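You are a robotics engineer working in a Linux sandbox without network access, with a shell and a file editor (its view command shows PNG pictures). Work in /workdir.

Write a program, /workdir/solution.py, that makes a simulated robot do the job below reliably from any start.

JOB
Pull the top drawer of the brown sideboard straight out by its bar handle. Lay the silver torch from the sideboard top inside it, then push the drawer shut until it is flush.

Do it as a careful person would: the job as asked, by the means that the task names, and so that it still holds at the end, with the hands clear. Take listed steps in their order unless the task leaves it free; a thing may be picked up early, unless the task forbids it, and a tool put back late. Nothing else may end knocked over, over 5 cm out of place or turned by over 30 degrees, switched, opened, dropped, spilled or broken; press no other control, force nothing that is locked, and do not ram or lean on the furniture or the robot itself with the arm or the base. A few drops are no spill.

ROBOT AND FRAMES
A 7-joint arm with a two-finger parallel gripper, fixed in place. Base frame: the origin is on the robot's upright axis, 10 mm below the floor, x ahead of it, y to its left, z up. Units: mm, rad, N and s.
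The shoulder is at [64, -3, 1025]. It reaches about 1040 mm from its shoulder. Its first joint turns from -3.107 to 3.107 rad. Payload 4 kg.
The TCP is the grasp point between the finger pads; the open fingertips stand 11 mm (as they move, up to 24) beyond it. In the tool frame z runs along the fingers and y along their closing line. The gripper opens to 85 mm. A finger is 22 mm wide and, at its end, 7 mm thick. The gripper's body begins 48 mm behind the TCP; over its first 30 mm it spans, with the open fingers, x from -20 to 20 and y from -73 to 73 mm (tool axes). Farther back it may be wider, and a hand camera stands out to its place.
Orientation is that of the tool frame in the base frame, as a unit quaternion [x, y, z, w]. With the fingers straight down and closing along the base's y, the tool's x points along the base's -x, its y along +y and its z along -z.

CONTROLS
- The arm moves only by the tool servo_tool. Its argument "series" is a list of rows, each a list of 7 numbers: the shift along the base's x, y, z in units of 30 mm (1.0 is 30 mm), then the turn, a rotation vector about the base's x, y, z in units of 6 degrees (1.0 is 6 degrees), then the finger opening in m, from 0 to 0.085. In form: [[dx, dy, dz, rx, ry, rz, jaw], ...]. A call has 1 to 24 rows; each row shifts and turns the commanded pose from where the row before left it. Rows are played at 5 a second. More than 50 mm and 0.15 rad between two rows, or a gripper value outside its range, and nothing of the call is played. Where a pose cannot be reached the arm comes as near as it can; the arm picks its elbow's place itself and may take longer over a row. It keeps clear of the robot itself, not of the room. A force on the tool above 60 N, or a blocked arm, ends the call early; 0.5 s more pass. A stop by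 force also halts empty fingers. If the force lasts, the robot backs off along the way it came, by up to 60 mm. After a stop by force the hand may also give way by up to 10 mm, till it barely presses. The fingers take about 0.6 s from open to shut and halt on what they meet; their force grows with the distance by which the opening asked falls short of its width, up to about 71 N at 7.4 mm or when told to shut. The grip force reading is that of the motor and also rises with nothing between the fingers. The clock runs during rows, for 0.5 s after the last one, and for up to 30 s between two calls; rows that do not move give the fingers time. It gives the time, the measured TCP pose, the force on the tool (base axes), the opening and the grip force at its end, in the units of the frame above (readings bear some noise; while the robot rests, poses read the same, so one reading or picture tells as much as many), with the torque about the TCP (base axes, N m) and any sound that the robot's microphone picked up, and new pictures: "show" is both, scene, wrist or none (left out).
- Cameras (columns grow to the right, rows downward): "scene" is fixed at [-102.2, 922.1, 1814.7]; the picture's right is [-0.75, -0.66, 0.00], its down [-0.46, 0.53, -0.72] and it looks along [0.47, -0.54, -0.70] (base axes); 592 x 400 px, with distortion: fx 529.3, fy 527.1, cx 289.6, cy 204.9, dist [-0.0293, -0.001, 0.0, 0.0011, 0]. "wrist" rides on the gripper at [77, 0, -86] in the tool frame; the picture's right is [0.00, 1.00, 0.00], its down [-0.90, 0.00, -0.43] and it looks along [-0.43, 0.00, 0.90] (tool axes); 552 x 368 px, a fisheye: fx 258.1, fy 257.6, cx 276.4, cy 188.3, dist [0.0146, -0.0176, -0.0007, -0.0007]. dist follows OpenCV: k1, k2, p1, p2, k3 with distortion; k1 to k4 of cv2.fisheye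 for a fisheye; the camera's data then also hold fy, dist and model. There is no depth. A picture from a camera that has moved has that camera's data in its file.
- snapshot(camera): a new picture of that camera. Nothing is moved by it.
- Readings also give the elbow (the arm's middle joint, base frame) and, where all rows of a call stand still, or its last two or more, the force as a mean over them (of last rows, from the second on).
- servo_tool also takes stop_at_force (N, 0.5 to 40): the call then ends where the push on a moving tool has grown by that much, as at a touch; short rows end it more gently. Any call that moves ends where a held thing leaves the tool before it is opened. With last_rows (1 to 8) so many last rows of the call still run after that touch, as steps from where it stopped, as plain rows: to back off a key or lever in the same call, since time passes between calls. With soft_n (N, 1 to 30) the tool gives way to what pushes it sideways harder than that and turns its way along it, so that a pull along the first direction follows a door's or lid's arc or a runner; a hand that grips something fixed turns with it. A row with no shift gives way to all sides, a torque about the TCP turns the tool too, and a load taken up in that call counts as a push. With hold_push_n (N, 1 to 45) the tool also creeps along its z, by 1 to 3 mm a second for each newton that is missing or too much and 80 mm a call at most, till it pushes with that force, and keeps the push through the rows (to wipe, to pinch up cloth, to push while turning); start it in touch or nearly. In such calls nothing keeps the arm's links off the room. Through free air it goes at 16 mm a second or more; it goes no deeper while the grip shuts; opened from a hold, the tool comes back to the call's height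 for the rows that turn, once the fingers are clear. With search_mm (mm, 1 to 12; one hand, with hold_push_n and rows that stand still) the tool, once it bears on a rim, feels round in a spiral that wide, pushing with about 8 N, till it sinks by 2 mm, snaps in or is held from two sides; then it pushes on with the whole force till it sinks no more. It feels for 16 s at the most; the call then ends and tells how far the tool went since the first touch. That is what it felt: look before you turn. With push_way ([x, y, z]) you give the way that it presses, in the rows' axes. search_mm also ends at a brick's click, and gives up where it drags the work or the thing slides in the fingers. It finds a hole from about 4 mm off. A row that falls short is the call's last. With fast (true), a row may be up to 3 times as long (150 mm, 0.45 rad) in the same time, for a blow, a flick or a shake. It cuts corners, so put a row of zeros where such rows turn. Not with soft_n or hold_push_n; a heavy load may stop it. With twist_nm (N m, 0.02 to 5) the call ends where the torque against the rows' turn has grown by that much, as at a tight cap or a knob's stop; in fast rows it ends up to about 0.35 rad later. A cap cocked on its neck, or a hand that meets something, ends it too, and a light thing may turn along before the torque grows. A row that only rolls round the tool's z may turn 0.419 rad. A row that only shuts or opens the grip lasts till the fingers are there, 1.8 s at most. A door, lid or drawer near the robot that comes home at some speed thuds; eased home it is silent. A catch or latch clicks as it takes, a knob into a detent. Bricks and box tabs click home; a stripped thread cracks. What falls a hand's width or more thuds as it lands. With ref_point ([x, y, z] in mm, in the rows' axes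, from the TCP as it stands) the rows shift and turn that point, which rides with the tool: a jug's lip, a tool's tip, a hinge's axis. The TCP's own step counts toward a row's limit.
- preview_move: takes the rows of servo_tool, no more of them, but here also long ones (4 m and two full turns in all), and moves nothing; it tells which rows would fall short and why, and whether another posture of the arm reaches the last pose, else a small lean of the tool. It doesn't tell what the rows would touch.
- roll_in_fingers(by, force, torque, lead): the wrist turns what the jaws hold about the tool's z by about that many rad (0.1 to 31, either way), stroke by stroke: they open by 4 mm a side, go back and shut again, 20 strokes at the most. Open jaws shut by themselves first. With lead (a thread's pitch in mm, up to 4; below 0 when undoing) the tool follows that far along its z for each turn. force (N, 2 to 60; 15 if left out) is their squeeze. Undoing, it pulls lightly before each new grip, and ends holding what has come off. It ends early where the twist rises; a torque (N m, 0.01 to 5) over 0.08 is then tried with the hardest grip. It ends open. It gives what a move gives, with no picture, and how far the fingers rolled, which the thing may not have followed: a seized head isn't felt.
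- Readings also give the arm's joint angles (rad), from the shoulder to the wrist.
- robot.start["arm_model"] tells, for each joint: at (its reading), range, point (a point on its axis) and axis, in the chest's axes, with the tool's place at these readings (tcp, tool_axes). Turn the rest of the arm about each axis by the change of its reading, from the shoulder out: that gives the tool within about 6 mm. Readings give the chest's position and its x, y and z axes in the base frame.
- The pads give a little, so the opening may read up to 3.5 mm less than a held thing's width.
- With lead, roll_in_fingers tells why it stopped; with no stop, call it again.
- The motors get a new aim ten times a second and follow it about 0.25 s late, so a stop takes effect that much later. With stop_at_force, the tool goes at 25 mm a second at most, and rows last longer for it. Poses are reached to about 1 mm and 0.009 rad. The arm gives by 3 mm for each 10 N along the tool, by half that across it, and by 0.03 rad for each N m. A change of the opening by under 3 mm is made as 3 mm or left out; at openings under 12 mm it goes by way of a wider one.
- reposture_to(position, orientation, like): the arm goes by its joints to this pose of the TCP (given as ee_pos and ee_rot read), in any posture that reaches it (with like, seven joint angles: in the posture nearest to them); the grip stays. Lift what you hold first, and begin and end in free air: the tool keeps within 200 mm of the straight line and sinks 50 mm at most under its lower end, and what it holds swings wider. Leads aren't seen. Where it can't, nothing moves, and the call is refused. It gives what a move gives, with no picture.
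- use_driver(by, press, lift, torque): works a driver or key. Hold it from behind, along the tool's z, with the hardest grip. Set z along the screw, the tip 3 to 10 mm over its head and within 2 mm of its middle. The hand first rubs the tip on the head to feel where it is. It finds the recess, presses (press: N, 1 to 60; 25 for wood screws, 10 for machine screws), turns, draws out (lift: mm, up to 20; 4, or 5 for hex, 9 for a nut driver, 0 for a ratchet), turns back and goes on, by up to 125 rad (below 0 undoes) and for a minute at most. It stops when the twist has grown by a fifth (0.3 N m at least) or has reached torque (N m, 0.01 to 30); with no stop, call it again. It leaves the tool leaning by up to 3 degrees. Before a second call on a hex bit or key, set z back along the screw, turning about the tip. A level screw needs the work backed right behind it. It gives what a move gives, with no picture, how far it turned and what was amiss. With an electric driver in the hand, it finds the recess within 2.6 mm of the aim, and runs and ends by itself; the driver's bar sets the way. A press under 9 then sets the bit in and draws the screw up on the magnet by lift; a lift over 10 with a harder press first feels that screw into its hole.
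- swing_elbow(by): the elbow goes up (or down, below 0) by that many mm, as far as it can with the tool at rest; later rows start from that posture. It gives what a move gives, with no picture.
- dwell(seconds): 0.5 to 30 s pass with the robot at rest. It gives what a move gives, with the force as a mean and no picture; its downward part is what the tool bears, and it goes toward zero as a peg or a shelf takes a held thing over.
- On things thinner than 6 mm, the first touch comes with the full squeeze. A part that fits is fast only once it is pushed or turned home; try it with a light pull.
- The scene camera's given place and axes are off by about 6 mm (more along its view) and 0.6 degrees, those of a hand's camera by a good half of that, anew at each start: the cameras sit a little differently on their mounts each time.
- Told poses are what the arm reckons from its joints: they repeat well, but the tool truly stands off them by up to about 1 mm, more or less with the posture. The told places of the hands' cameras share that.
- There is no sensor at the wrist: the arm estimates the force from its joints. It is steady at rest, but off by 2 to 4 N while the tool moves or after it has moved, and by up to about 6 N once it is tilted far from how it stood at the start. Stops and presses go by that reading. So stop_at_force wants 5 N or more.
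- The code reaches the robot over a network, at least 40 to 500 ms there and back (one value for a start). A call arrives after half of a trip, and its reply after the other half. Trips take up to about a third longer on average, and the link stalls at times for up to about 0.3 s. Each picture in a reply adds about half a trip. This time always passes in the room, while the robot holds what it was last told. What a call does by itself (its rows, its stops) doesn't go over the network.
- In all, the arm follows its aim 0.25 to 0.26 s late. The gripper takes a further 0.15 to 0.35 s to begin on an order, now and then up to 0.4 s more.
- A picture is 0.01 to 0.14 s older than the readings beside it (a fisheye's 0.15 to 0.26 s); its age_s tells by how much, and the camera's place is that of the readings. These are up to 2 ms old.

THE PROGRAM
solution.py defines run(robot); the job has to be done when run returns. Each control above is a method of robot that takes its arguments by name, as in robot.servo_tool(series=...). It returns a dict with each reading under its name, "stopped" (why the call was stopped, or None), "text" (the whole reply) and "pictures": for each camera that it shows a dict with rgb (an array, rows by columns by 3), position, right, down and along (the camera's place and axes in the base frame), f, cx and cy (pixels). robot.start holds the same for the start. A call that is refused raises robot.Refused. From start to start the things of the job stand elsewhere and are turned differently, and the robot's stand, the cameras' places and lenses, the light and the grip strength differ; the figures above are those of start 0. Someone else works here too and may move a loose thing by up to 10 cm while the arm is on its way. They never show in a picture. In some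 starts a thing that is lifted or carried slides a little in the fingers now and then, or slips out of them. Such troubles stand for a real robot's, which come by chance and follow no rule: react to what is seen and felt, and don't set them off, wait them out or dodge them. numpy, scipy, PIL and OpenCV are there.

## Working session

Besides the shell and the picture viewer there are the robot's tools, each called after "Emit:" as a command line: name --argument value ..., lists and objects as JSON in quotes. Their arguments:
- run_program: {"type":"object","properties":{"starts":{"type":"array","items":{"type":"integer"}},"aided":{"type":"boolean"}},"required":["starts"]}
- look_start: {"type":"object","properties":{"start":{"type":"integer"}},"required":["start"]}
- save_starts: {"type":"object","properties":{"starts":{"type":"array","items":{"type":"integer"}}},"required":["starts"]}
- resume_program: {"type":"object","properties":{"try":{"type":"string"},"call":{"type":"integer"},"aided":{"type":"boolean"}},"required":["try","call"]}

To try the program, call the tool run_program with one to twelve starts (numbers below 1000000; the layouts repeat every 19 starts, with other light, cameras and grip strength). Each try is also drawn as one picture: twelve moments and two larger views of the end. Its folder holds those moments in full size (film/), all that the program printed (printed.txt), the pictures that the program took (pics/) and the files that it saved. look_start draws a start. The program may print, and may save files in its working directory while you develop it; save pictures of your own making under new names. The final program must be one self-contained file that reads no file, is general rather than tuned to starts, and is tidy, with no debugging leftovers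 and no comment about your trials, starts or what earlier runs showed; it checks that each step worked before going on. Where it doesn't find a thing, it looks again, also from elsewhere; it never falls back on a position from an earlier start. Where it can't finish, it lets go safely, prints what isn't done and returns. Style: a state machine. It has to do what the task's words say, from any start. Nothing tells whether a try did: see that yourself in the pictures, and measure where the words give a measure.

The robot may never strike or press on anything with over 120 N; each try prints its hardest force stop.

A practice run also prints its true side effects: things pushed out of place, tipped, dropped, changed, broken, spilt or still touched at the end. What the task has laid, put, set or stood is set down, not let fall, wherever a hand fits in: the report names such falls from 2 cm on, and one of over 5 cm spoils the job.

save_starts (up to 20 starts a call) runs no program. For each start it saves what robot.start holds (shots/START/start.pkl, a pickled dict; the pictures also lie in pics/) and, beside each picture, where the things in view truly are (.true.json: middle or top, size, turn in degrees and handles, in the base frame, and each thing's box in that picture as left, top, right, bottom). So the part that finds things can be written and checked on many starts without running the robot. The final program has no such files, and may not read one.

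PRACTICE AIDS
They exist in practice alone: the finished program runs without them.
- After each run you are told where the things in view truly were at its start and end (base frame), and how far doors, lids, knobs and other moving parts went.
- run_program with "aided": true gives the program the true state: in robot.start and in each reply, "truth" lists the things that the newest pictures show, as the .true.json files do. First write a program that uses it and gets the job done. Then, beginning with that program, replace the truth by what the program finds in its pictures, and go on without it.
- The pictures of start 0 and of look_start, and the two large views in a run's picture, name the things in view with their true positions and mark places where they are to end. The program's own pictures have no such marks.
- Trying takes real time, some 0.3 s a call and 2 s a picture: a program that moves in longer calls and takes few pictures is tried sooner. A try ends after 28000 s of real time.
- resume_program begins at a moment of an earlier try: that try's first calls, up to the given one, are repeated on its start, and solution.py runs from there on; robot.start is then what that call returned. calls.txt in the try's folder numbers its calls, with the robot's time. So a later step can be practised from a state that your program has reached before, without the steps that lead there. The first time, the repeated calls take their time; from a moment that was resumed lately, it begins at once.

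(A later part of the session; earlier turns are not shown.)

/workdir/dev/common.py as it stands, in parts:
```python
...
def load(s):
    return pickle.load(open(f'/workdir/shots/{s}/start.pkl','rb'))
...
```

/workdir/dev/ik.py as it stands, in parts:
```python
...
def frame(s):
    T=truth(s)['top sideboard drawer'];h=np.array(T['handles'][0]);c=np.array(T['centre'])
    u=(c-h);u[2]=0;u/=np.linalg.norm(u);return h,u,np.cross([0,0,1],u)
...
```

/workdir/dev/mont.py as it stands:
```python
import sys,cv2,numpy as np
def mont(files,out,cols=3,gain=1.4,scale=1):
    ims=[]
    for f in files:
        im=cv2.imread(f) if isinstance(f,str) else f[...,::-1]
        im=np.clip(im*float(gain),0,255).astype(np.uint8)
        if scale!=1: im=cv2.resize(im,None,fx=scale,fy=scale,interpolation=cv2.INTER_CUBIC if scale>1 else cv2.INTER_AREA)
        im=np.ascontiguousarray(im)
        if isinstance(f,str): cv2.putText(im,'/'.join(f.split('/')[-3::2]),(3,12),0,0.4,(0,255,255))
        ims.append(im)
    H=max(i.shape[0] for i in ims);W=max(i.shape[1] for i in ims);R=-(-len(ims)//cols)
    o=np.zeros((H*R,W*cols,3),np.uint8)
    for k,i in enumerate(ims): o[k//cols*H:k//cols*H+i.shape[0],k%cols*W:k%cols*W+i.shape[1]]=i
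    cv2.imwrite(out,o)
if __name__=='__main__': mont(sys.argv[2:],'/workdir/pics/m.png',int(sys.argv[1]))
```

Emit:
run_program --starts '[0,1,7]' --aided true

```text
start 0: the program ran to its end; ended at 100 s after 38 calls; force stops 0; side effects: none; picture: runs/004_start0/film.png
truly, at the start (base frame, mm): top sideboard drawer middle [790.0, 440.0, 640.0], slid to 0.0 (shut 0.0, open 308.0); torch middle [841.0, 97.0, 832.0], turned -7.0 degrees; pen middle [718.0, 11.0, 815.0], turned -62.0 degrees; usb stick middle [712.0, 131.0, 814.0], turned -22.0 degrees
truly, at the end (base frame, mm): top sideboard drawer middle [790.0, 440.0, 640.0], slid to 0.1 (shut 0.0, open 308.0); tumbler middle [758.0, 321.0, 856.0], turned -92.0 degrees; water bottle middle [813.0, 460.0, 916.0], turned -92.0 degrees; usb stick middle [712.0, 131.0, 814.0], turned -22.0 degrees
truly, parts that move: top sideboard drawer slides from 0 (shut) to 308 (open) mm: 0 at the start, 0 to 282 on the way, 0.1 at the end; middle sideboard drawer slides from 0 (shut) to 308 (open) mm: 0 at the start, 0 to 0 on the way, 0 at the end; right sideboard door turns from 0 (shut) to 108 (open) degrees: 0 at the start, 0 to 0 on the way, 0 at the end; left sideboard door turns from 0 (shut) to 108 (open) degrees: 0 at the start, 0 to 0 on the way, 0 at the end
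60.9 [652.6, 224.9, 979.8] F [3.0, -0.9, 1.4] T [0.08, 0.28, 0.12] 28.8 69.6 [0.176, 1.157, -0.482, 0.209, 0.12, 1.967, 1.119] None []
carry2 65.0 [512.5, 519.6, 960.0] F [3.0, 0.1, -1.1] T [-0.01, 0.35, 0.24] 28.8 69.8 [0.653, 1.189, -0.513, 0.208, 0.12, 1.784, 0.674] None []
lower 68.8 [512.3, 519.8, 651.0] F [1.3, 0.4, -0.7] T [0.02, 0.23, 0.25] 28.4 69.1 [0.635, 1.281, -0.353, 1.037, 0.258, 0.693, 0.579] None []
touch 70.1 [512.6, 520.1, 651.0] F [1.9, -0.1, 0.3] T [-0.05, 0.35, 0.25] 28.4 69.6 [0.635, 1.283, -0.353, 1.031, 0.257, 0.698, 0.579] stopped in row 3: the force on the tool changed by as much as was asked; the commanded pose now lies on the row's line, as far along as the tool got []
    ERR [ 0.1  0.3 61. ] 
release 71.6 [512.6, 520.2, 651.1] F [2.2, 0.3, 0.5] T [0.02, 0.33, 0.23] 54.4 0.2 [0.635, 1.283, -0.353, 1.031, 0.258, 0.698, 0.579] None []
clear 73.3 [512.8, 520.2, 750.8] F [1.6, 0.9, 0.5] T [-0.11, 0.19, -0.01] 54.4 0.0 [0.623, 1.121, -0.377, 1.052, 0.234, 0.84, 0.569] None []
drawer3 75.5 [511.4, 489.8, 939.9] F [0.5, -0.4, 0.7] T [0.1, 0.02, -0.02] 85.2 0.0 [0.738, 1.004, -0.321, 0.607, 0.269, 1.55, 0.614] None []
out 77.9 [268.4, 458.0, 948.7] F [-1.7, 0.9, -2.4] T [0.09, -0.18, -0.17] 45.2 0.1 [1.628, 0.579, 0.058, 1.719, 0.88, 1.091, -0.571] None []
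pre2 80.3 [268.2, 458.7, 687.2] F [-4.7, 0.3, -1.1] T [0.17, 0.0, -0.03] 45.2 0.0 [1.887, 1.454, 0.195, 1.506, 1.143, 1.194, -1.312] None []
in2 84.0 [336.4, 455.9, 670.2] F [-5.4, -0.2, -0.7] T [0.16, 0.13, -0.01] 45.2 0.1 [1.792, 1.499, 0.265, 1.511, 1.236, 1.091, -1.351] None []
grip 86.4 [336.4, 456.2, 670.0] F [-4.8, 0.5, -1.0] T [-0.19, 0.05, -0.18] 11.2 70.5 [1.794, 1.501, 0.265, 1.51, 1.234, 1.093, -1.353] None []
push 90.7 [595.0, 447.5, 669.8] F [-9.1, -2.2, 0.0] T [0.57, 0.08, 0.4] 11.2 70.5 [1.384, 1.576, 0.499, 1.321, 1.524, 0.805, -1.319] None []
push 93.8 [618.6, 446.7, 669.7] F [-30.1, -6.2, 4.2] T [0.48, -0.1, 0.34] 11.2 70.7 [1.34, 1.587, 0.513, 1.278, 1.541, 0.782, -1.304] None ['heard: click']
    ERR [-11.4   1.1  -0.3] 
grip 95.8 [618.9, 446.6, 669.2] F [-6.0, 0.6, -1.4] T [0.07, -0.02, -0.13] 44.8 0.1 [1.342, 1.588, 0.513, 1.278, 1.541, 0.784, -1.307] None []
back2 97.3 [562.7, 447.4, 688.6] F [-5.2, -1.2, -2.4] T [0.15, -0.13, 0.11] 44.8 0.1 [1.442, 1.52, 0.478, 1.41, 1.506, 0.829, -1.33] None []
    ERR [11.4 -1.6  1.3] 
end 99.4 [400.1, 453.6, 799.9] F [-3.1, 1.1, 0.6] T [0.1, 0.13, -0.18] 44.8 0.1 [1.604, 1.025, 0.291, 1.773, 1.326, 0.824, -1.096] None []

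start 1: the program ran to its end; ended at 97 s after 38 calls; force stops 0; side effects: none; picture: runs/004_start1/film.png
truly, at the start (base frame, mm): top sideboard drawer middle [725.0, 574.0, 623.0], slid to 0.0 (shut 0.0, open 308.0); torch middle [861.0, 156.0, 814.0], turned -94.0 degrees
truly, at the end (base frame, mm): top sideboard drawer middle [725.0, 574.0, 623.0], slid to 0.0 (shut 0.0, open 308.0); tumbler middle [711.0, 451.0, 838.0], turned -84.0 degrees; water bottle middle [745.0, 596.0, 898.0], turned -84.0 degrees
truly, parts that move: top sideboard drawer slides from 0 (shut) to 308 (open) mm: 0 at the start, 0 to 277.2 on the way, 0 at the end; middle sideboard drawer slides from 0 (shut) to 308 (open) mm: 0 at the start, 0 to 0 on the way, 0 at the end; left sideboard door turns from 0 (shut) to 108 (open) degrees: 0 at the start, 0 to 0 on the way, 0 at the end
 2.9, -6.3] T [-0.14, -0.06, -0.04] 28.5 36.2 [0.34, 0.696, -0.438, 1.257, 0.45, 0.929, 0.841] None []
carry2 61.1 [438.4, 612.4, 941.1] F [-0.7, 0.7, -4.6] T [0.27, -0.03, 0.14] 28.5 35.8 [0.993, 0.915, -0.323, 0.857, 0.536, 1.176, 0.387] None []
lower 64.8 [438.7, 612.5, 631.8] F [-1.2, 2.1, -6.5] T [-0.03, -0.05, 0.05] 28.5 35.5 [0.885, 1.464, -0.415, 0.604, 0.401, 1.044, 0.599] None []
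touch 67.3 [438.5, 612.5, 603.5] F [-0.8, -0.4, -5.5] T [0.41, -0.14, 0.11] 28.5 35.5 [0.892, 1.517, -0.41, 0.569, 0.4, 1.019, 0.609] stopped in row 10: the force on the tool changed by as much as was asked; the commanded pose now lies on the row's line, as far along as the tool got []
    ERR [-0.4  0.2 31.5] 
release 68.7 [438.7, 612.7, 604.0] F [-1.6, 2.2, -0.4] T [-0.15, -0.17, 0.15] 54.1 0.0 [0.892, 1.517, -0.41, 0.569, 0.4, 1.021, 0.609] None []
clear 70.3 [437.8, 612.3, 703.8] F [-0.5, 1.8, -0.2] T [-0.08, -0.01, 0.08] 54.1 0.0 [0.878, 1.34, -0.417, 0.656, 0.38, 1.114, 0.59] None []
drawer3 72.7 [442.0, 581.8, 922.2] F [-0.3, 2.0, -2.2] T [-0.15, 0.15, 0.05] 84.8 0.0 [0.939, 1.171, -0.384, 0.297, 0.353, 1.695, 0.632] None []
out 76.0 [212.5, 517.8, 929.2] F [-3.3, -0.4, -0.9] T [0.13, -0.35, 0.29] 44.8 0.1 [1.655, 0.675, -0.073, 1.614, 0.958, 1.134, -0.586] None []
pre2 79.1 [210.0, 517.4, 670.9] F [0.0, -0.7, 0.5] T [0.06, 0.09, 0.29] 44.8 0.1 [1.888, 1.496, 0.042, 1.374, 1.295, 1.326, -1.29] None []
in2 82.6 [278.1, 524.5, 651.5] F [-3.3, -0.3, 0.7] T [0.11, -0.06, 0.11] 44.8 0.1 [1.794, 1.546, 0.106, 1.346, 1.365, 1.246, -1.299] None []
grip 84.3 [278.1, 524.5, 652.0] F [-3.9, 2.0, 0.7] T [0.11, -0.2, 0.14] 11.2 36.0 [1.794, 1.546, 0.108, 1.346, 1.365, 1.248, -1.299] None []
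push 88.3 [525.1, 552.0, 652.1] F [-15.2, -4.2, 3.0] T [0.21, -0.37, 0.41] 11.2 35.6 [1.419, 1.599, 0.311, 1.157, 1.6, 0.949, -1.204] None []
    ERR [-6.1 -0.2  0.1] 
push 91.7 [559.4, 557.0, 650.6] F [-21.6, -5.9, 2.9] T [0.17, -0.35, 0.25] 11.2 35.8 [1.361, 1.62, 0.328, 1.084, 1.618, 0.909, -1.164] None ['heard: click']
    ERR [-6.5  0.9 -1.4] 
grip 93.2 [559.3, 557.0, 650.4] F [-1.6, 0.1, -1.7] T [0.12, -0.24, 0.14] 44.8 0.1 [1.361, 1.62, 0.33, 1.086, 1.616, 0.911, -1.166] None []
back2 94.6 [504.9, 547.6, 670.5] F [0.3, -0.8, -0.5] T [-0.02, -0.07, 0.29] 44.8 0.1 [1.461, 1.545, 0.309, 1.25, 1.604, 0.958, -1.241] None []
    ERR [12.8 -1.8  2. ] 
end 96.8 [337.7, 530.6, 781.6] F [-0.1, -0.5, -2.0] T [0.1, -0.17, 0.16] 44.8 0.1 [1.613, 1.084, 0.103, 1.635, 1.396, 0.972, -1.066] None []

start 7: the program ran to its end; ended at 91 s after 38 calls; force stops 0; side effects: torch was let fall 5 cm into its place; picture: runs/004_start7/film.png
truly, at the start (base frame, mm): top sideboard drawer middle [641.0, 601.0, 638.0], slid to 0.0 (shut 0.0, open 308.0); torch middle [574.0, 132.0, 830.0], turned 94.0 degrees
truly, at the end (base frame, mm): top sideboard drawer middle [641.0, 601.0, 638.0], slid to 0.0 (shut 0.0, open 308.0); tumbler middle [625.0, 479.0, 853.0], turned -84.0 degrees; water bottle middle [660.0, 623.0, 914.0], turned -84.0 degrees
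truly, parts that move: top sideboard drawer slides from 0 (shut) to 308 (open) mm: 0 at the start, 0 to 247.7 on the way, 0 at the end; middle sideboard drawer slides from 0 (shut) to 308 (open) mm: 0 at the start, 0 to 0 on the way, 0 at the end; right sideboard door turns from 0 (shut) to 108 (open) degrees: 0 at the start, 0 to 0 on the way, 0 at the end; left sideboard door turns from 0 (shut) to 108 (open) degrees: 0 at the start, 0 to 0 on the way, 0 at the end
0.8, 0.3] T [-0.05, 0.02, 0.03] 30.0 85.8 [1.105, 1.229, -0.543, 0.042, 0.529, 1.874, 0.546] None []
    ERR [ 10.3 -16.6  -0.2] 0.37
lower 63.0 [354.1, 641.1, 647.6] F [-0.4, 0.3, 1.4] T [-0.01, 0.03, 0.0] 29.7 85.4 [1.044, 1.464, -0.443, 0.545, 0.487, 1.183, 0.386] None []
touch 64.2 [354.7, 641.5, 645.6] F [0.9, -0.3, 2.2] T [0.02, 0.12, 0.01] 29.7 85.9 [1.044, 1.468, -0.443, 0.541, 0.485, 1.182, 0.389] stopped in row 3: the force on the tool changed by as much as was asked; the commanded pose now lies on the row's line, as far along as the tool got []
    ERR [ 0.5  0.5 58.6] 
release 65.4 [354.6, 641.5, 645.7] F [1.4, 1.3, 2.0] T [-0.09, 0.2, 0.03] 54.0 0.1 [1.044, 1.468, -0.443, 0.543, 0.485, 1.18, 0.389] None []
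clear 67.0 [354.1, 641.8, 746.0] F [1.6, -0.6, 0.6] T [0.14, 0.23, 0.03] 54.0 0.1 [1.038, 1.314, -0.45, 0.572, 0.457, 1.304, 0.389] None []
drawer3 69.0 [357.8, 611.0, 937.4] F [0.6, 0.5, 0.6] T [0.03, 0.1, 0.04] 84.8 0.0 [1.028, 1.084, -0.457, 0.463, 0.407, 1.637, 0.45] None []
out 71.3 [155.2, 548.5, 945.8] F [-1.2, -2.6, 1.5] T [0.19, 0.0, 0.16] 44.8 0.1 [1.691, 0.731, -0.182, 1.44, 0.935, 1.306, -0.572] None []
pre2 73.6 [155.7, 548.3, 685.4] F [-1.2, -1.9, 1.1] T [0.16, 0.01, 0.14] 44.8 0.0 [1.874, 1.522, -0.126, 1.176, 1.328, 1.532, -1.162] None []
in2 77.0 [222.5, 555.3, 668.3] F [-3.4, -2.7, 2.4] T [0.03, 0.18, 0.34] 44.8 0.1 [1.784, 1.543, -0.068, 1.201, 1.391, 1.435, -1.18] None []
grip 78.3 [222.2, 555.3, 667.9] F [-4.0, -2.0, 2.7] T [0.03, 0.36, 0.24] 11.2 86.0 [1.784, 1.543, -0.068, 1.201, 1.391, 1.435, -1.178] None []
push 82.1 [434.0, 578.3, 667.8] F [-20.6, -6.7, 4.2] T [-0.49, -0.14, 0.2] 11.2 85.6 [1.487, 1.562, 0.106, 1.131, 1.567, 1.171, -1.105] None []
    ERR [-12.1  -2.1   0.8] 
push 86.1 [468.6, 582.1, 667.5] F [-3.7, 0.6, -0.4] T [0.29, -0.36, 0.35] 11.2 85.7 [1.438, 1.576, 0.131, 1.08, 1.58, 1.131, -1.068] stopped in row 16: the force on the tool changed by as much as was asked; the commanded pose now lies on the row's line, as far along as the tool got ['heard: click']
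    ERR [-12.3  -2.    0.5] 
grip 87.7 [470.1, 579.7, 667.7] F [-1.9, -2.7, 1.6] T [0.13, 0.18, 0.35] 44.8 0.0 [1.436, 1.578, 0.131, 1.079, 1.576, 1.136, -1.077] None []
back2 89.0 [402.0, 572.4, 685.9] F [-3.4, -1.6, 0.6] T [0.02, -0.01, 0.14] 44.8 0.0 [1.541, 1.515, 0.096, 1.196, 1.524, 1.211, -1.126] None []
end 91.0 [251.8, 560.1, 796.9] F [-0.2, -2.2, 0.0] T [0.22, -0.07, 0.18] 44.8 0.0 [1.642, 1.094, -0.112, 1.499, 1.325, 1.22, -0.984] None []
```

```bash
cd /workdir/runs; ls 004_start0; for s in 0 1 7; do head -26 004_start$s/printed.txt | cut -c1-330; done
```

```text
calls.txt
film
film.png
pics
printed.txt
rec.pkl
solution.py
up 1.4 [329.3, -23.5, 1100.3] F [1.4, -0.1, 1.9] T [0.12, 0.26, -0.06] 85.2 0.0 [1.407, 0.506, 2.197, 1.81, -0.41, 1.634, -2.313] None []
rep 8.2 [279.3, 480.3, 999.7] F [-0.6, -2.0, 0.5] T [0.45, 0.11, 0.28] 85.2 0.1 [1.417, 0.504, -0.099, 1.534, 0.728, 1.173, -0.251] None []
look1 10.9 [401.0, 453.3, 800.4] F [-4.1, -0.3, -0.7] T [0.09, -0.06, -0.04] 85.2 0.1 [1.571, 1.018, 0.243, 1.773, 1.358, 0.86, -1.112] None []
pre 13.0 [551.6, 448.4, 687.3] F [-4.9, -1.3, 0.1] T [0.16, 0.18, 0.24] 45.2 0.1 [1.426, 1.496, 0.412, 1.436, 1.567, 0.878, -1.365] None []
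in 17.0 [618.5, 446.2, 670.3] F [-5.4, -1.0, -0.4] T [-0.02, 0.13, 0.04] 45.2 0.2 [1.309, 1.569, 0.452, 1.286, 1.606, 0.833, -1.321] None []
gripbar 18.7 [618.2, 446.8, 669.9] F [-5.4, 0.5, -0.2] T [-0.09, 0.16, -0.2] 11.2 70.9 [1.311, 1.571, 0.456, 1.292, 1.616, 0.829, -1.332] None []
pull 20.3 [600.6, 447.6, 670.0] F [1.1, 1.6, -1.1] T [0.58, 0.02, 0.68] 11.2 71.1 [1.34, 1.564, 0.443, 1.319, 1.6, 0.848, -1.34] None []
pull 24.7 [336.2, 456.2, 669.9] F [-1.7, 1.0, -0.3] T [0.06, -0.09, 0.09] 11.2 70.2 [1.747, 1.496, 0.194, 1.494, 1.283, 1.162, -1.36] None []
grip 26.0 [334.0, 455.8, 671.2] F [-4.7, -1.2, -0.4] T [0.17, 0.08, 0.24] 44.8 0.1 [1.751, 1.494, 0.192, 1.497, 1.281, 1.166, -1.361] None []
back 27.5 [275.7, 458.3, 686.6] F [-2.8, 0.1, -1.0] T [0.16, 0.04, 0.01] 44.8 0.1 [1.833, 1.456, 0.136, 1.496, 1.199, 1.248, -1.33] None []
up 29.8 [276.0, 458.2, 946.6] F [-2.9, -0.1, -0.3] T [0.04, -0.04, -0.08] 84.8 0.0 [1.513, 0.59, -0.091, 1.714, 0.955, 1.138, -0.614] None []
drawer1 32.5 [511.3, 489.9, 939.4] F [1.2, -0.2, 1.8] T [0.13, 0.17, -0.1] 84.8 0.0 [0.726, 1.018, -0.396, 0.593, 0.34, 1.566, 0.593] None []
drawer2 34.4 [507.5, 389.9, 940.6] F [0.8, 2.1, 1.0] T [-0.36, 0.08, -0.09] 84.8 0.0 [0.525, 0.805, -0.428, 1.049, 0.311, 1.351, 0.634] None []
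top1 36.8 [590.2, 176.5, 1010.1] F [-0.3, -0.4, 1.2] T [0.13, 0.2, -0.06] 84.8 0.1 [0.145, 0.44, -0.384, 1.508, 0.41, 0.948, 0.867] None []
top2 39.4 [796.5, 39.9, 1000.3] F [-2.2, -0.2, -0.3] T [0.1, -0.12, -0.13] 84.8 0.0 [-0.096, 0.702, -0.34, 1.213, 0.478, 0.681, 1.147] None []
lean 14 [ 0.26  0.23 -0.94]
hover1 43.5 [807.4, 90.1, 1033.4] F [1.5, -1.4, 1.5] T [0.16, 0.32, 0.09] 84.8 0.0 [0.007, 1.08, -0.213, 0.176, -0.03, 1.611, -0.237] None []
moved [0. 0. 0.]
hover2 45.6 [795.1, 77.9, 912.2] F [0.8, 0.6, 0.7] T [0.1, 0.31, -0.06] 54.0 0.1 [-0.084, 0.988, -0.264, 0.785, -0.012, 1.108, -0.182] None []
moved [0. 0. 0.]
down 49.9 [814.4, 95.9, 839.9] F [-0.9, 0.0, 0.8] T [0.12, 0.01, -0.15] 54.0 0.1 [-0.042, 1.105, -0.241, 0.763, -0.005, 1.007, -0.194] None []
griptorch 52.0 [814.4, 95.9, 839.9] F [-0.7, -0.9, 2.5] T [0.23, 0.39, 0.02] 28.8 69.6 [-0.042, 1.103, -0.243, 0.766, -0.005, 1.004, -0.194] None []
lift 54.0 [803.8, 86.5, 877.4] F [1.2, 0.6, -3.3] T [0.07, 0.34, -0.03] 28.8 69.8 [-0.059, 1.04, -0.244, 0.78, -0.01, 1.061, -0.192] None []
lift2 56.3 [773.6, 58.2, 990.2] F [0.1, 0.2, -2.2] T [0.02, 0.2, 0.01] 28.8 69.7 [-0.105, 0.883, -0.253, 0.747, -0.03, 1.255, -0.183] None []
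carry 60.9 [652.6, 224.9, 979.8] F [3.0, -0.9, 1.4] T [0.08, 0.28, 0.12] 28.8 69.6 [0.176, 1.157, -0.482, 0.209, 0.12, 1.967, 1.119] None []
carry2 65.0 [512.5, 519.6, 960.0] F [3.0, 0.1, -1.1] T [-0.01, 0.35, 0.24] 28.8 69.8 [0.653, 1.189, -0.513, 0.208, 0.12, 1.784, 0.674] None []
up 0.9 [284.5, 383.4, 1100.1] F [-1.0, 2.2, -2.0] T [-0.19, -0.07, 0.14] 85.1 0.1 [1.009, 0.312, -0.042, 1.307, 0.012, 1.517, 2.091] None []
rep 8.5 [280.0, 480.3, 999.6] F [-1.8, 1.3, -2.5] T [-0.04, -0.46, 0.05] 85.1 0.1 [1.401, 0.504, -0.12, 1.532, 0.735, 1.178, -0.248] None []
look1 10.7 [337.3, 530.4, 782.4] F [-1.1, -1.3, -2.3] T [0.13, -0.44, 0.2] 85.1 0.0 [1.66, 1.082, 0.182, 1.639, 1.342, 0.909, -1.049] None []
pre 12.7 [489.0, 546.9, 669.3] F [-1.3, 0.6, -0.3] T [0.2, -0.09, 0.05] 45.1 0.1 [1.524, 1.552, 0.368, 1.272, 1.534, 0.92, -1.248] None []
in 16.5 [554.2, 555.1, 653.1] F [-1.9, -0.7, -1.1] T [-0.05, -0.23, 0.05] 45.1 0.1 [1.407, 1.618, 0.4, 1.115, 1.559, 0.862, -1.18] None []
gripbar 18.4 [554.0, 555.4, 652.1] F [-1.7, 1.8, -1.7] T [-0.08, -0.35, -0.2] 11.2 36.2 [1.405, 1.621, 0.396, 1.105, 1.55, 0.867, -1.171] None []
pull 19.8 [539.8, 553.7, 652.2] F [8.6, 6.8, -2.5] T [0.04, -0.1, 0.12] 11.2 36.4 [1.431, 1.616, 0.391, 1.134, 1.545, 0.885, -1.192] None []
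    ERR [5.7 0.5 0.1] 
pull 24.0 [278.3, 524.5, 652.0] F [9.6, 4.4, -2.7] T [0.06, -0.13, 0.23] 11.2 36.0 [1.841, 1.552, 0.185, 1.346, 1.293, 1.187, -1.279] None []
grip 25.6 [278.4, 524.6, 652.2] F [-0.7, -0.7, -1.3] T [0.08, -0.11, 0.22] 45.1 0.0 [1.841, 1.552, 0.185, 1.346, 1.293, 1.189, -1.278] None []
back 27.1 [213.9, 517.0, 668.4] F [-2.0, -1.5, 0.2] T [-0.05, -0.01, 0.37] 45.1 0.1 [1.881, 1.51, 0.04, 1.36, 1.3, 1.337, -1.29] None []
    ERR [-6.9 -1.1  0.7] 
up 29.2 [213.8, 517.1, 929.5] F [-0.3, -1.1, -0.6] T [0.19, -0.13, 0.11] 85.1 0.2 [1.559, 0.682, -0.22, 1.616, 1.031, 1.19, -0.634] None []
drawer1 32.0 [442.0, 582.5, 920.8] F [-0.2, 2.7, -0.5] T [-0.28, 0.23, 0.1] 85.1 0.0 [0.93, 1.183, -0.494, 0.29, 0.463, 1.703, 0.614] None []
drawer2 33.8 [453.1, 483.1, 922.1] F [-0.7, 1.1, -0.5] T [-0.01, 0.03, 0.09] 85.1 0.1 [0.668, 0.92, -0.569, 0.927, 0.443, 1.4, 0.564] None []
top1 36.0 [566.7, 284.4, 990.8] F [-0.8, 2.9, 0.3] T [-0.26, -0.13, 0.06] 85.1 0.0 [0.264, 0.536, -0.532, 1.463, 0.557, 0.969, 0.724] None []
top2 38.4 [789.4, 178.2, 982.1] F [-2.9, 0.2, 0.3] T [-0.01, -0.23, -0.02] 85.1 0.1 [0.044, 0.778, -0.485, 1.169, 0.688, 0.731, 0.981] None []
lean 20 [ 0.33  0.07 -0.94]
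hover1 40.6 [839.8, 177.1, 1012.5] F [-1.3, 1.0, -0.6] T [-0.01, -0.29, -0.01] 85.1 0.0 [0.218, 1.173, -0.48, 0.063, 0.497, 1.524, 1.297] None []
    ERR [-8.8  1.1 -5.1] 2.94
moved [0. 0. 0.]
hover2 42.6 [831.1, 172.4, 894.2] F [-1.1, 0.5, -0.2] T [-0.12, -0.14, 0.14] 54.1 0.0 [0.113, 1.114, -0.412, 0.597, 0.408, 1.126, 1.164] None []
moved [0. 0. 0.]
down 46.6 [857.4, 178.0, 823.0] F [-3.2, 0.1, -0.5] T [0.2, -0.4, -0.08] 54.1 0.1 [0.148, 1.279, -0.391, 0.44, 0.414, 1.107, 1.194] None []
griptorch 48.5 [858.0, 177.8, 823.6] F [0.2, 0.9, 1.9] T [0.13, -0.18, 0.16] 28.5 36.2 [0.154, 1.285, -0.389, 0.422, 0.415, 1.121, 1.201] None []
lift 51.1 [844.4, 174.5, 861.9] F [-0.1, -0.3, -6.4] T [0.22, 0.03, 0.06] 28.5 35.3 [0.134, 1.196, -0.394, 0.504, 0.405, 1.136, 1.185] None []
up 1.2 [282.0, 248.5, 1100.0] F [1.4, 0.2, 0.7] T [0.05, 0.19, 0.01] 85.1 0.1 [0.819, 0.051, -0.019, 1.634, 0.002, 1.457, 2.302] None []
rep 9.3 [279.9, 479.6, 999.9] F [1.0, -2.7, 1.1] T [0.29, 0.11, 0.25] 85.1 0.0 [1.417, 0.504, -0.096, 1.531, 0.721, 1.175, -0.239] None []
look1 11.6 [252.1, 560.5, 797.0] F [-1.2, -2.1, 2.2] T [0.05, 0.24, 0.17] 85.1 0.0 [1.772, 1.091, 0.108, 1.503, 1.178, 1.079, -0.932] None []
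pre 13.6 [403.8, 576.2, 684.9] F [-1.9, -1.2, 1.3] T [-0.03, 0.12, 0.06] 45.1 0.0 [1.655, 1.522, 0.316, 1.236, 1.375, 1.025, -1.127] None []
in 17.3 [469.1, 581.6, 668.1] F [-2.8, -2.7, 0.9] T [0.03, 0.04, 0.28] 45.1 0.0 [1.545, 1.583, 0.353, 1.122, 1.408, 0.965, -1.087] None []
gripbar 19.2 [469.1, 582.1, 667.6] F [-2.1, -2.6, 0.3] T [0.11, 0.1, 0.26] 11.2 86.0 [1.546, 1.585, 0.354, 1.121, 1.408, 0.965, -1.093] None []
pull 20.6 [460.3, 581.1, 667.6] F [17.7, 7.9, 1.2] T [-0.31, 0.06, 0.23] 11.2 85.5 [1.56, 1.583, 0.349, 1.127, 1.4, 0.979, -1.096] None []
    ERR [11.1  1.1  0. ] 
pull 24.6 [222.4, 555.5, 667.7] F [-12.1, -6.3, 2.0] T [-0.04, -0.2, -0.09] 11.2 85.9 [1.892, 1.55, 0.134, 1.182, 1.196, 1.311, -1.122] stopped in row 18: the arm was blocked (hand on something outside); the commanded pose is now the measured one []
    ERR [25.6  2.3  0.1] 
grip 26.4 [222.3, 555.5, 667.7] F [0.7, -1.5, -0.4] T [0.02, 0.0, 0.15] 44.8 0.1 [1.892, 1.55, 0.134, 1.182, 1.196, 1.311, -1.122] None []
back 27.7 [173.7, 550.4, 684.1] F [-1.6, -2.7, 1.3] T [0.08, 0.12, 0.32] 44.8 0.0 [1.88, 1.524, -0.054, 1.171, 1.285, 1.484, -1.141] None []
    ERR [9.  1.  0.9] 
up 29.7 [174.2, 549.6, 943.7] F [0.2, -2.0, 0.1] T [0.25, 0.07, 0.14] 84.8 0.1 [1.566, 0.75, -0.346, 1.45, 1.045, 1.353, -0.616] None []
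drawer1 32.2 [357.4, 611.4, 936.6] F [0.4, -0.5, 0.2] T [0.22, -0.02, 0.02] 84.8 0.1 [1.011, 1.108, -0.599, 0.445, 0.536, 1.662, 0.417] None []
drawer2 33.9 [367.2, 512.2, 936.7] F [-0.1, 0.5, 0.5] T [-0.05, -0.07, -0.04] 84.8 0.1 [0.742, 0.862, -0.677, 1.047, 0.506, 1.379, 0.353] None []
top1 36.1 [480.2, 311.9, 1006.6] F [-0.9, -0.8, 1.0] T [0.19, 0.02, 0.1] 84.8 0.1 [0.321, 0.433, -0.648, 1.597, 0.607, 1.016, 0.503] None []
top2 38.5 [702.1, 205.4, 996.5] F [-0.4, -1.5, 0.5] T [0.19, 0.05, 0.05] 84.8 0.1 [0.054, 0.611, -0.543, 1.452, 0.803, 0.688, 0.737] None []
lean 0 [ 0.  0. -1.]
hover1 40.5 [577.0, 109.4, 1036.0] F [1.2, 0.3, 1.1] T [0.02, 0.15, 0.09] 84.8 0.0 [-0.159, 0.639, -0.737, 1.147, 0.417, 1.496, 1.145] None []
moved [0. 0. 0.]
hover2 42.3 [576.8, 109.3, 914.4] F [-0.3, 0.3, 1.8] T [-0.01, 0.04, 0.07] 53.5 0.0 [-0.166, 0.737, -0.681, 1.386, 0.471, 1.187, 1.073] None []
moved [0. 0. 0.]
down 46.4 [576.8, 109.3, 839.7] F [0.1, -0.1, 2.5] T [0.05, -0.07, 0.06] 53.5 0.1 [-0.152, 0.829, -0.641, 1.48, 0.541, 1.018, 1.014] None []
griptorch 48.7 [576.7, 109.3, 840.1] F [1.0, 1.2, 0.5] T [-0.01, 0.05, 0.01] 30.0 85.4 [-0.152, 0.824, -0.639, 1.489, 0.545, 1.007, 1.009] None []
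lift 50.5 [577.1, 109.0, 879.8] F [-0.9, 0.8, 0.9] T [-0.07, -0.11, -0.03] 30.0 86.0 [-0.161, 0.777, -0.665, 1.435, 0.504, 1.107, 1.045] None []
```

View /workdir/runs/004_start0/film.png

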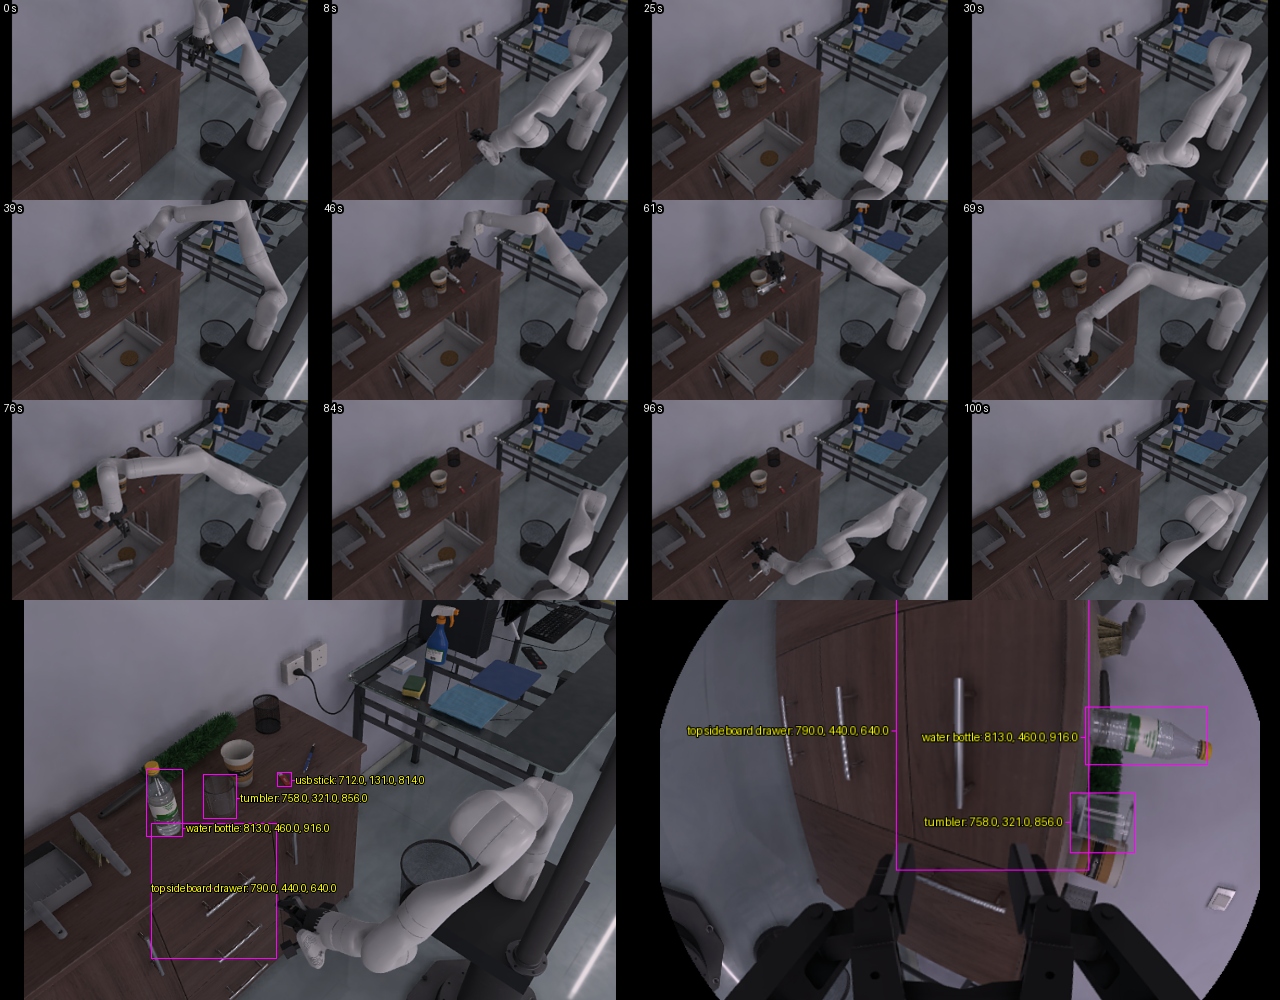

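```bash
cd /workdir/dev; cat > rv.py <<'E'
import sys,pickle,glob,cv2,numpy as np
from mont import mont
def rec(d): return pickle.load(open(f'/workdir/runs/{d}/rec.pkl','rb'))
def get(R,tag): return next((r for r in R if r['tag']==tag),None)
if __name__=='__main__':
    ims=[]
    for d in sys.argv[2].split(','):
        R=rec(d)
        for t in sys.argv[3].split(','):
            c='wrist'
            if t.endswith(':s'): t=t[:-2];c='scene'
            r=get(R,t)
            if r is None: continue
            im=r['pictures'][c]['rgb'].copy();cv2.putText(im,d+' '+t,(3,12),0,0.45,(255,255,0));ims.append(im)
    mont(ims,'/workdir/pics/m.png',int(sys.argv[1]),scale=float(sys.argv[4]) if len(sys.argv)>4 else 1)
E
python3 rv.py 4 004_start0,004_start1,004_start7 drawer1,touch,release,drawer3
python3 -c "
from rv import *
for d in ('004_start0','004_start1','004_start7'):
    R=rec(d)
    for t in ('griptorch','lift','lower','touch','release','clear','drawer3'):
        r=get(R,t);T=r['truth']['torch'];print(d,t,r['ee_pos'],T['centre'],T['yaw'],T['tilt'],T['foot_top_z'],T['handles'],'torch' in r['now'])
    print(get(R,'drawer1')['truth'].get('top sideboard drawer inside'),list(R[-1]['truth']))
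"
```

```text
004_start0 griptorch [814.4, 95.9, 839.9] [841.0, 97.0, 832.0] -8.0 0 [809.0, 854.0] [[818.0, 99.0, 827.0]] True
004_start0 lift [803.8, 86.5, 877.4] [830.0, 88.0, 869.0] -8.0 1 [846.0, 892.0] [[807.0, 90.0, 865.0]] True
004_start0 lower [512.3, 519.8, 651.0] [512.0, 532.0, 659.0] 82.0 48 [580.0, 738.0] [[512.0, 519.0, 640.0]] True
004_start0 touch [512.6, 520.1, 651.0] [512.0, 533.0, 659.0] 82.0 48 [581.0, 738.0] [[512.0, 519.0, 640.0]] True
004_start0 release [512.6, 520.2, 651.1] [567.0, 492.0, 601.0] 63.0 172 [568.0, 634.0] [[555.0, 471.0, 603.0]] True
004_start0 clear [512.8, 520.2, 750.8] [569.0, 490.0, 601.0] 61.0 174 [569.0, 632.0] [[557.0, 470.0, 603.0]] True
004_start0 drawer3 [511.4, 489.8, 939.9] [569.0, 490.0, 601.0] 61.0 174 [569.0, 632.0] [[557.0, 470.0, 603.0]] True
{'name': 'top sideboard drawer inside', 'top': [566.0, 448.0, 585.0], 'size': [304.0, 319.0], 'yaw': -92.0} ['top sideboard drawer', 'torch', 'pen', 'usb stick', 'tumbler', 'water bottle', 'middle sideboard drawer', 'paper cup', 'hand brush', 'lid', 'duster', 'top sideboard drawer inside', 'coaster', 'pencil', 'pen pot', 'computer mains plug', 'right sideboard door', 'left sideboard door']
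004_start1 griptorch [858.0, 177.8, 823.6] [860.0, 156.0, 814.0] -95.0 0 [792.0, 836.0] [[862.0, 179.0, 810.0]] True
004_start1 lift [844.4, 174.5, 861.9] [847.0, 153.0, 852.0] -95.0 1 [829.0, 876.0] [[848.0, 176.0, 848.0]] True
004_start1 lower [438.7, 612.5, 631.8] [443.0, 591.0, 621.0] -83.0 18 [592.0, 650.0] [[438.0, 613.0, 617.0]] True
004_start1 touch [438.5, 612.5, 603.5] [442.0, 591.0, 593.0] -83.0 18 [564.0, 622.0] [[438.0, 614.0, 589.0]] True
004_start1 release [438.7, 612.7, 604.0] [436.0, 591.0, 590.0] -84.0 0 [567.0, 612.0] [[433.0, 614.0, 585.0]] True
004_start1 clear [437.8, 612.3, 703.8] [436.0, 591.0, 590.0] -84.0 0 [567.0, 612.0] [[433.0, 614.0, 585.0]] True
004_start1 drawer3 [442.0, 581.8, 922.2] [436.0, 591.0, 590.0] -84.0 0 [567.0, 612.0] [[433.0, 614.0, 585.0]] True
{'name': 'top sideboard drawer inside', 'top': [507.0, 549.0, 568.0], 'size': [304.0, 319.0], 'yaw': -84.0} ['top sideboard drawer', 'torch', 'tumbler', 'water bottle', 'middle sideboard drawer', 'hand brush', 'lid', 'usb stick', 'paper cup', 'duster', 'top sideboard drawer inside', 'coaster', 'pencil', 'pen', 'pen pot', 'computer mains plug', 'left sideboard door']
004_start7 griptorch [576.7, 109.3, 840.1] [575.0, 132.0, 830.0] 94.0 1 [807.0, 852.0] [[577.0, 109.0, 825.0]] True
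004_start7 lift [577.1, 109.0, 879.8] [575.0, 132.0, 870.0] 94.0 0 [847.0, 892.0] [[577.0, 109.0, 865.0]] True
004_start7 lower [354.1, 641.1, 647.6] [352.0, 652.0, 657.0] 96.0 44 [584.0, 731.0] [[355.0, 639.0, 638.0]] True
004_start7 touch [354.7, 641.5, 645.6] [353.0, 652.0, 656.0] 96.0 44 [582.0, 730.0] [[355.0, 639.0, 636.0]] True
004_start7 release [354.6, 641.5, 645.7] [355.0, 631.0, 605.0] 96.0 0 [583.0, 627.0] [[358.0, 607.0, 600.0]] True
004_start7 clear [354.1, 641.8, 746.0] [355.0, 631.0, 605.0] 96.0 0 [583.0, 627.0] [[358.0, 607.0, 600.0]] True
004_start7 drawer3 [357.8, 611.0, 937.4] [355.0, 631.0, 605.0] 96.0 0 [583.0, 627.0] [[358.0, 607.0, 600.0]] True
{'name': 'top sideboard drawer inside', 'top': [451.0, 580.0, 583.0], 'size': [304.0, 319.0], 'yaw': -84.0} ['top sideboard drawer', 'torch', 'tumbler', 'lid', 'water bottle', 'middle sideboard drawer', 'hand brush', 'usb stick', 'paper cup', 'duster', 'top sideboard drawer inside', 'coaster', 'pencil', 'pen', 'pen pot', 'computer mains plug', 'right sideboard door', 'left sideboard door']
```

View /workdir/pics/m.png

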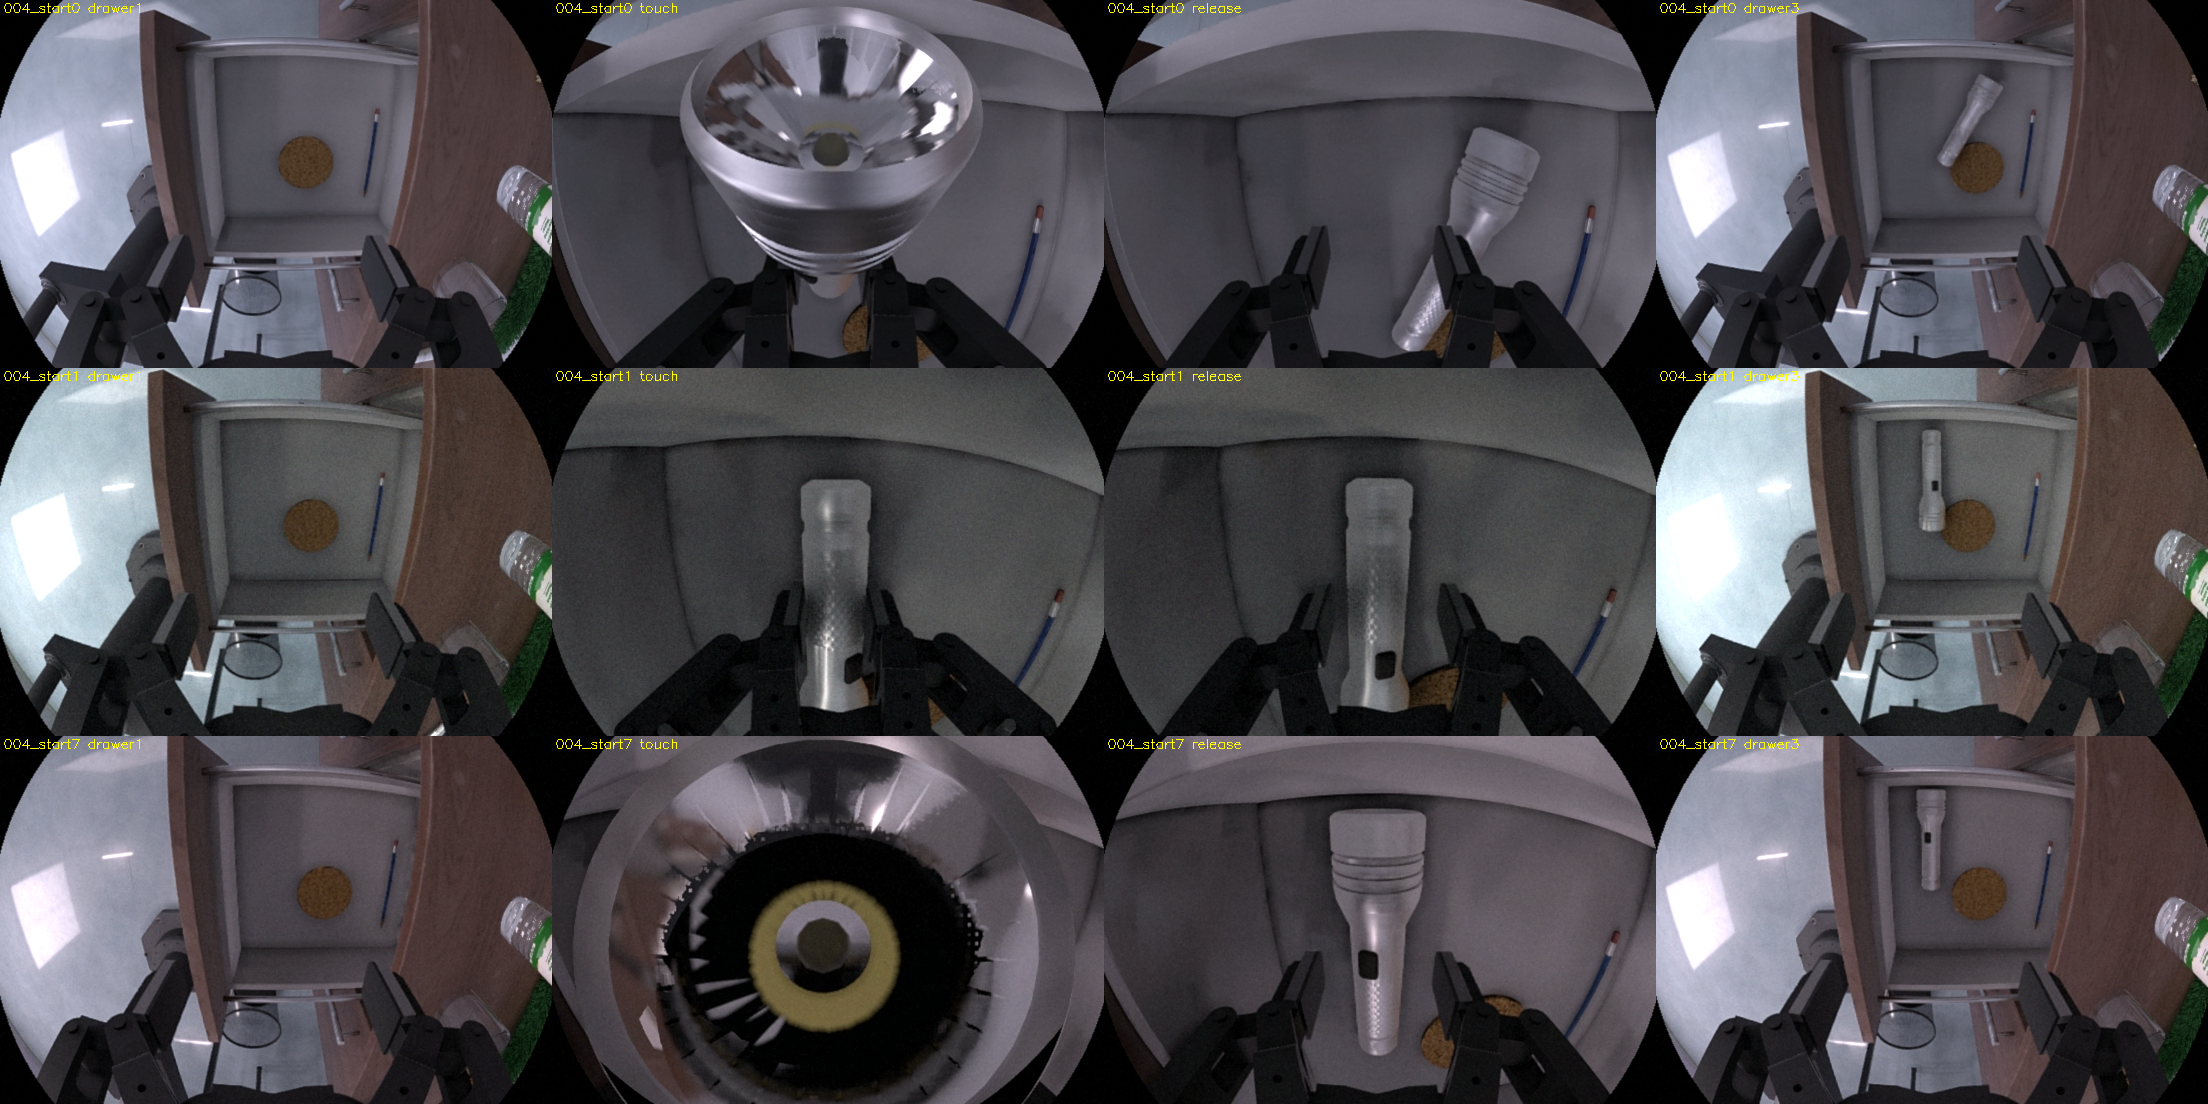

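```bash
cd /workdir/dev; python3 rv.py 4 004_start0,004_start1,004_start7 top1,top2,hover1,hover2; python3 -c "
from rv import *
from ik import frame
for s in (0,1,7):
    R=rec('004_start%d'%s);h,u,v=frame(s)
    T=get(R,'hover1')['truth'];op=T['top sideboard drawer']['now']
    for n,t in T.items():
        c=np.array(t.get('centre',t.get('top')))-h
        print(s,n,np.round([c@u,c@v,c[2]]),t.get('size'),t.get('yaw'),op)
" | grep -v door
```

```text
0 top sideboard drawer [-111.    0.  -30.] None None 282.0
0 torch [ 233. -341.  162.] [167.0, 44.0, 44.0] -7.0 282.0
0 pen [ 113. -431.  145.] [142.0, 12.0, 10.0] -62.0 282.0
0 usb stick [ 103. -312.  144.] [58.0, 18.0, 9.0] -22.0 282.0
0 tumbler [ 142. -120.  186.] [80.0, 78.0, 92.0] -92.0 282.0
0 water bottle [192.  21. 246.] [64.0, 64.0, 213.0] -92.0 282.0
0 middle sideboard drawer [ 170.    0. -266.] None None 282.0
0 paper cup [ 193. -231.  196.] [90.0, 88.0, 112.0] -92.0 282.0
0 hand brush [222. 191. 178.] [284.0, 36.0, 78.0] -6.0 282.0
0 lid [192.  21. 350.] [32.0, 32.0, 13.0] -92.0 282.0
0 duster [ 362. -111.  186.] [476.0, 75.0, 92.0] -90.0 282.0
0 top sideboard drawer inside [-54.   0. -85.] [304.0, 319.0] -92.0 282.0
0 coaster [-57. -37. -82.] [100.0, 100.0, 6.0] -94.0 282.0
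0 pencil [ 66. -18. -81.] [172.0, 8.0, 8.0] -94.0 282.0
0 pen pot [ 323. -461.  189.] [80.0, 80.0, 98.0] -92.0 282.0
0 computer mains plug [ 412. -699.  200.] [34.0, 16.0, 64.0] -92.0 282.0
1 top sideboard drawer [-107.   -0.  -29.] None None 277.2
1 torch [ 259. -431.  162.] [167.0, 44.0, 44.0] -94.0 277.2
1 tumbler [ 142. -121.  186.] [80.0, 78.0, 92.0] -84.0 277.2
1 water bottle [192.  20. 246.] [64.0, 64.0, 213.0] -84.0 277.2
1 middle sideboard drawer [ 170.    0. -265.] None None 277.2
1 hand brush [223. 189. 179.] [284.0, 36.0, 78.0] 2.0 277.2
1 lid [192.  20. 350.] [32.0, 32.0, 13.0] -84.0 277.2
1 usb stick [ 139. -361.  144.] [58.0, 18.0, 9.0] -14.0 277.2
1 paper cup [ 229. -280.  196.] [90.0, 88.0, 112.0] -84.0 277.2
1 duster [ 399. -161.  186.] [476.0, 75.0, 92.0] -82.0 277.2
1 top sideboard drawer inside [-49.  -0. -84.] [304.0, 319.0] -84.0 277.2
1 coaster [-52. -37. -82.] [100.0, 100.0, 6.0] -86.0 277.2
1 pencil [ 70. -18. -81.] [172.0, 8.0, 8.0] -85.0 277.2
1 pen [ 148. -481.  145.] [142.0, 12.0, 10.0] -54.0 277.2
1 pen pot [ 358. -510.  189.] [80.0, 80.0, 98.0] -84.0 277.2
1 computer mains plug [ 409. -701.  200.] [34.0, 16.0, 64.0] -84.0 277.2
7 top sideboard drawer [-78.  -1. -29.] None None 247.7
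7 torch [  55. -459.  163.] [167.0, 44.0, 44.0] 94.0 247.7
7 tumbler [ 142. -120.  186.] [80.0, 78.0, 92.0] -84.0 247.7
7 lid [192.  20. 350.] [32.0, 32.0, 13.0] -84.0 247.7
7 water bottle [192.  20. 247.] [64.0, 64.0, 213.0] -84.0 247.7
7 middle sideboard drawer [ 171.    0. -265.] None None 247.7
7 hand brush [222. 190. 179.] [284.0, 36.0, 78.0] 2.0 247.7
7 usb stick [ 132. -360.  145.] [58.0, 18.0, 9.0] -14.0 247.7
7 paper cup [ 222. -280.  197.] [90.0, 88.0, 112.0] -84.0 247.7
7 duster [ 391. -159.  186.] [476.0, 75.0, 92.0] -82.0 247.7
7 top sideboard drawer inside [-20.  -1. -84.] [304.0, 319.0] -84.0 247.7
7 coaster [-22. -38. -81.] [100.0, 100.0, 6.0] -86.0 247.7
7 pencil [101. -18. -80.] [172.0, 8.0, 8.0] -85.0 247.7
7 pen [ 142. -480.  145.] [142.0, 12.0, 10.0] -54.0 247.7
7 pen pot [ 352. -510.  189.] [80.0, 80.0, 98.0] -84.0 247.7
7 computer mains plug [ 412. -699.  200.] [34.0, 16.0, 64.0] -84.0 247.7
```

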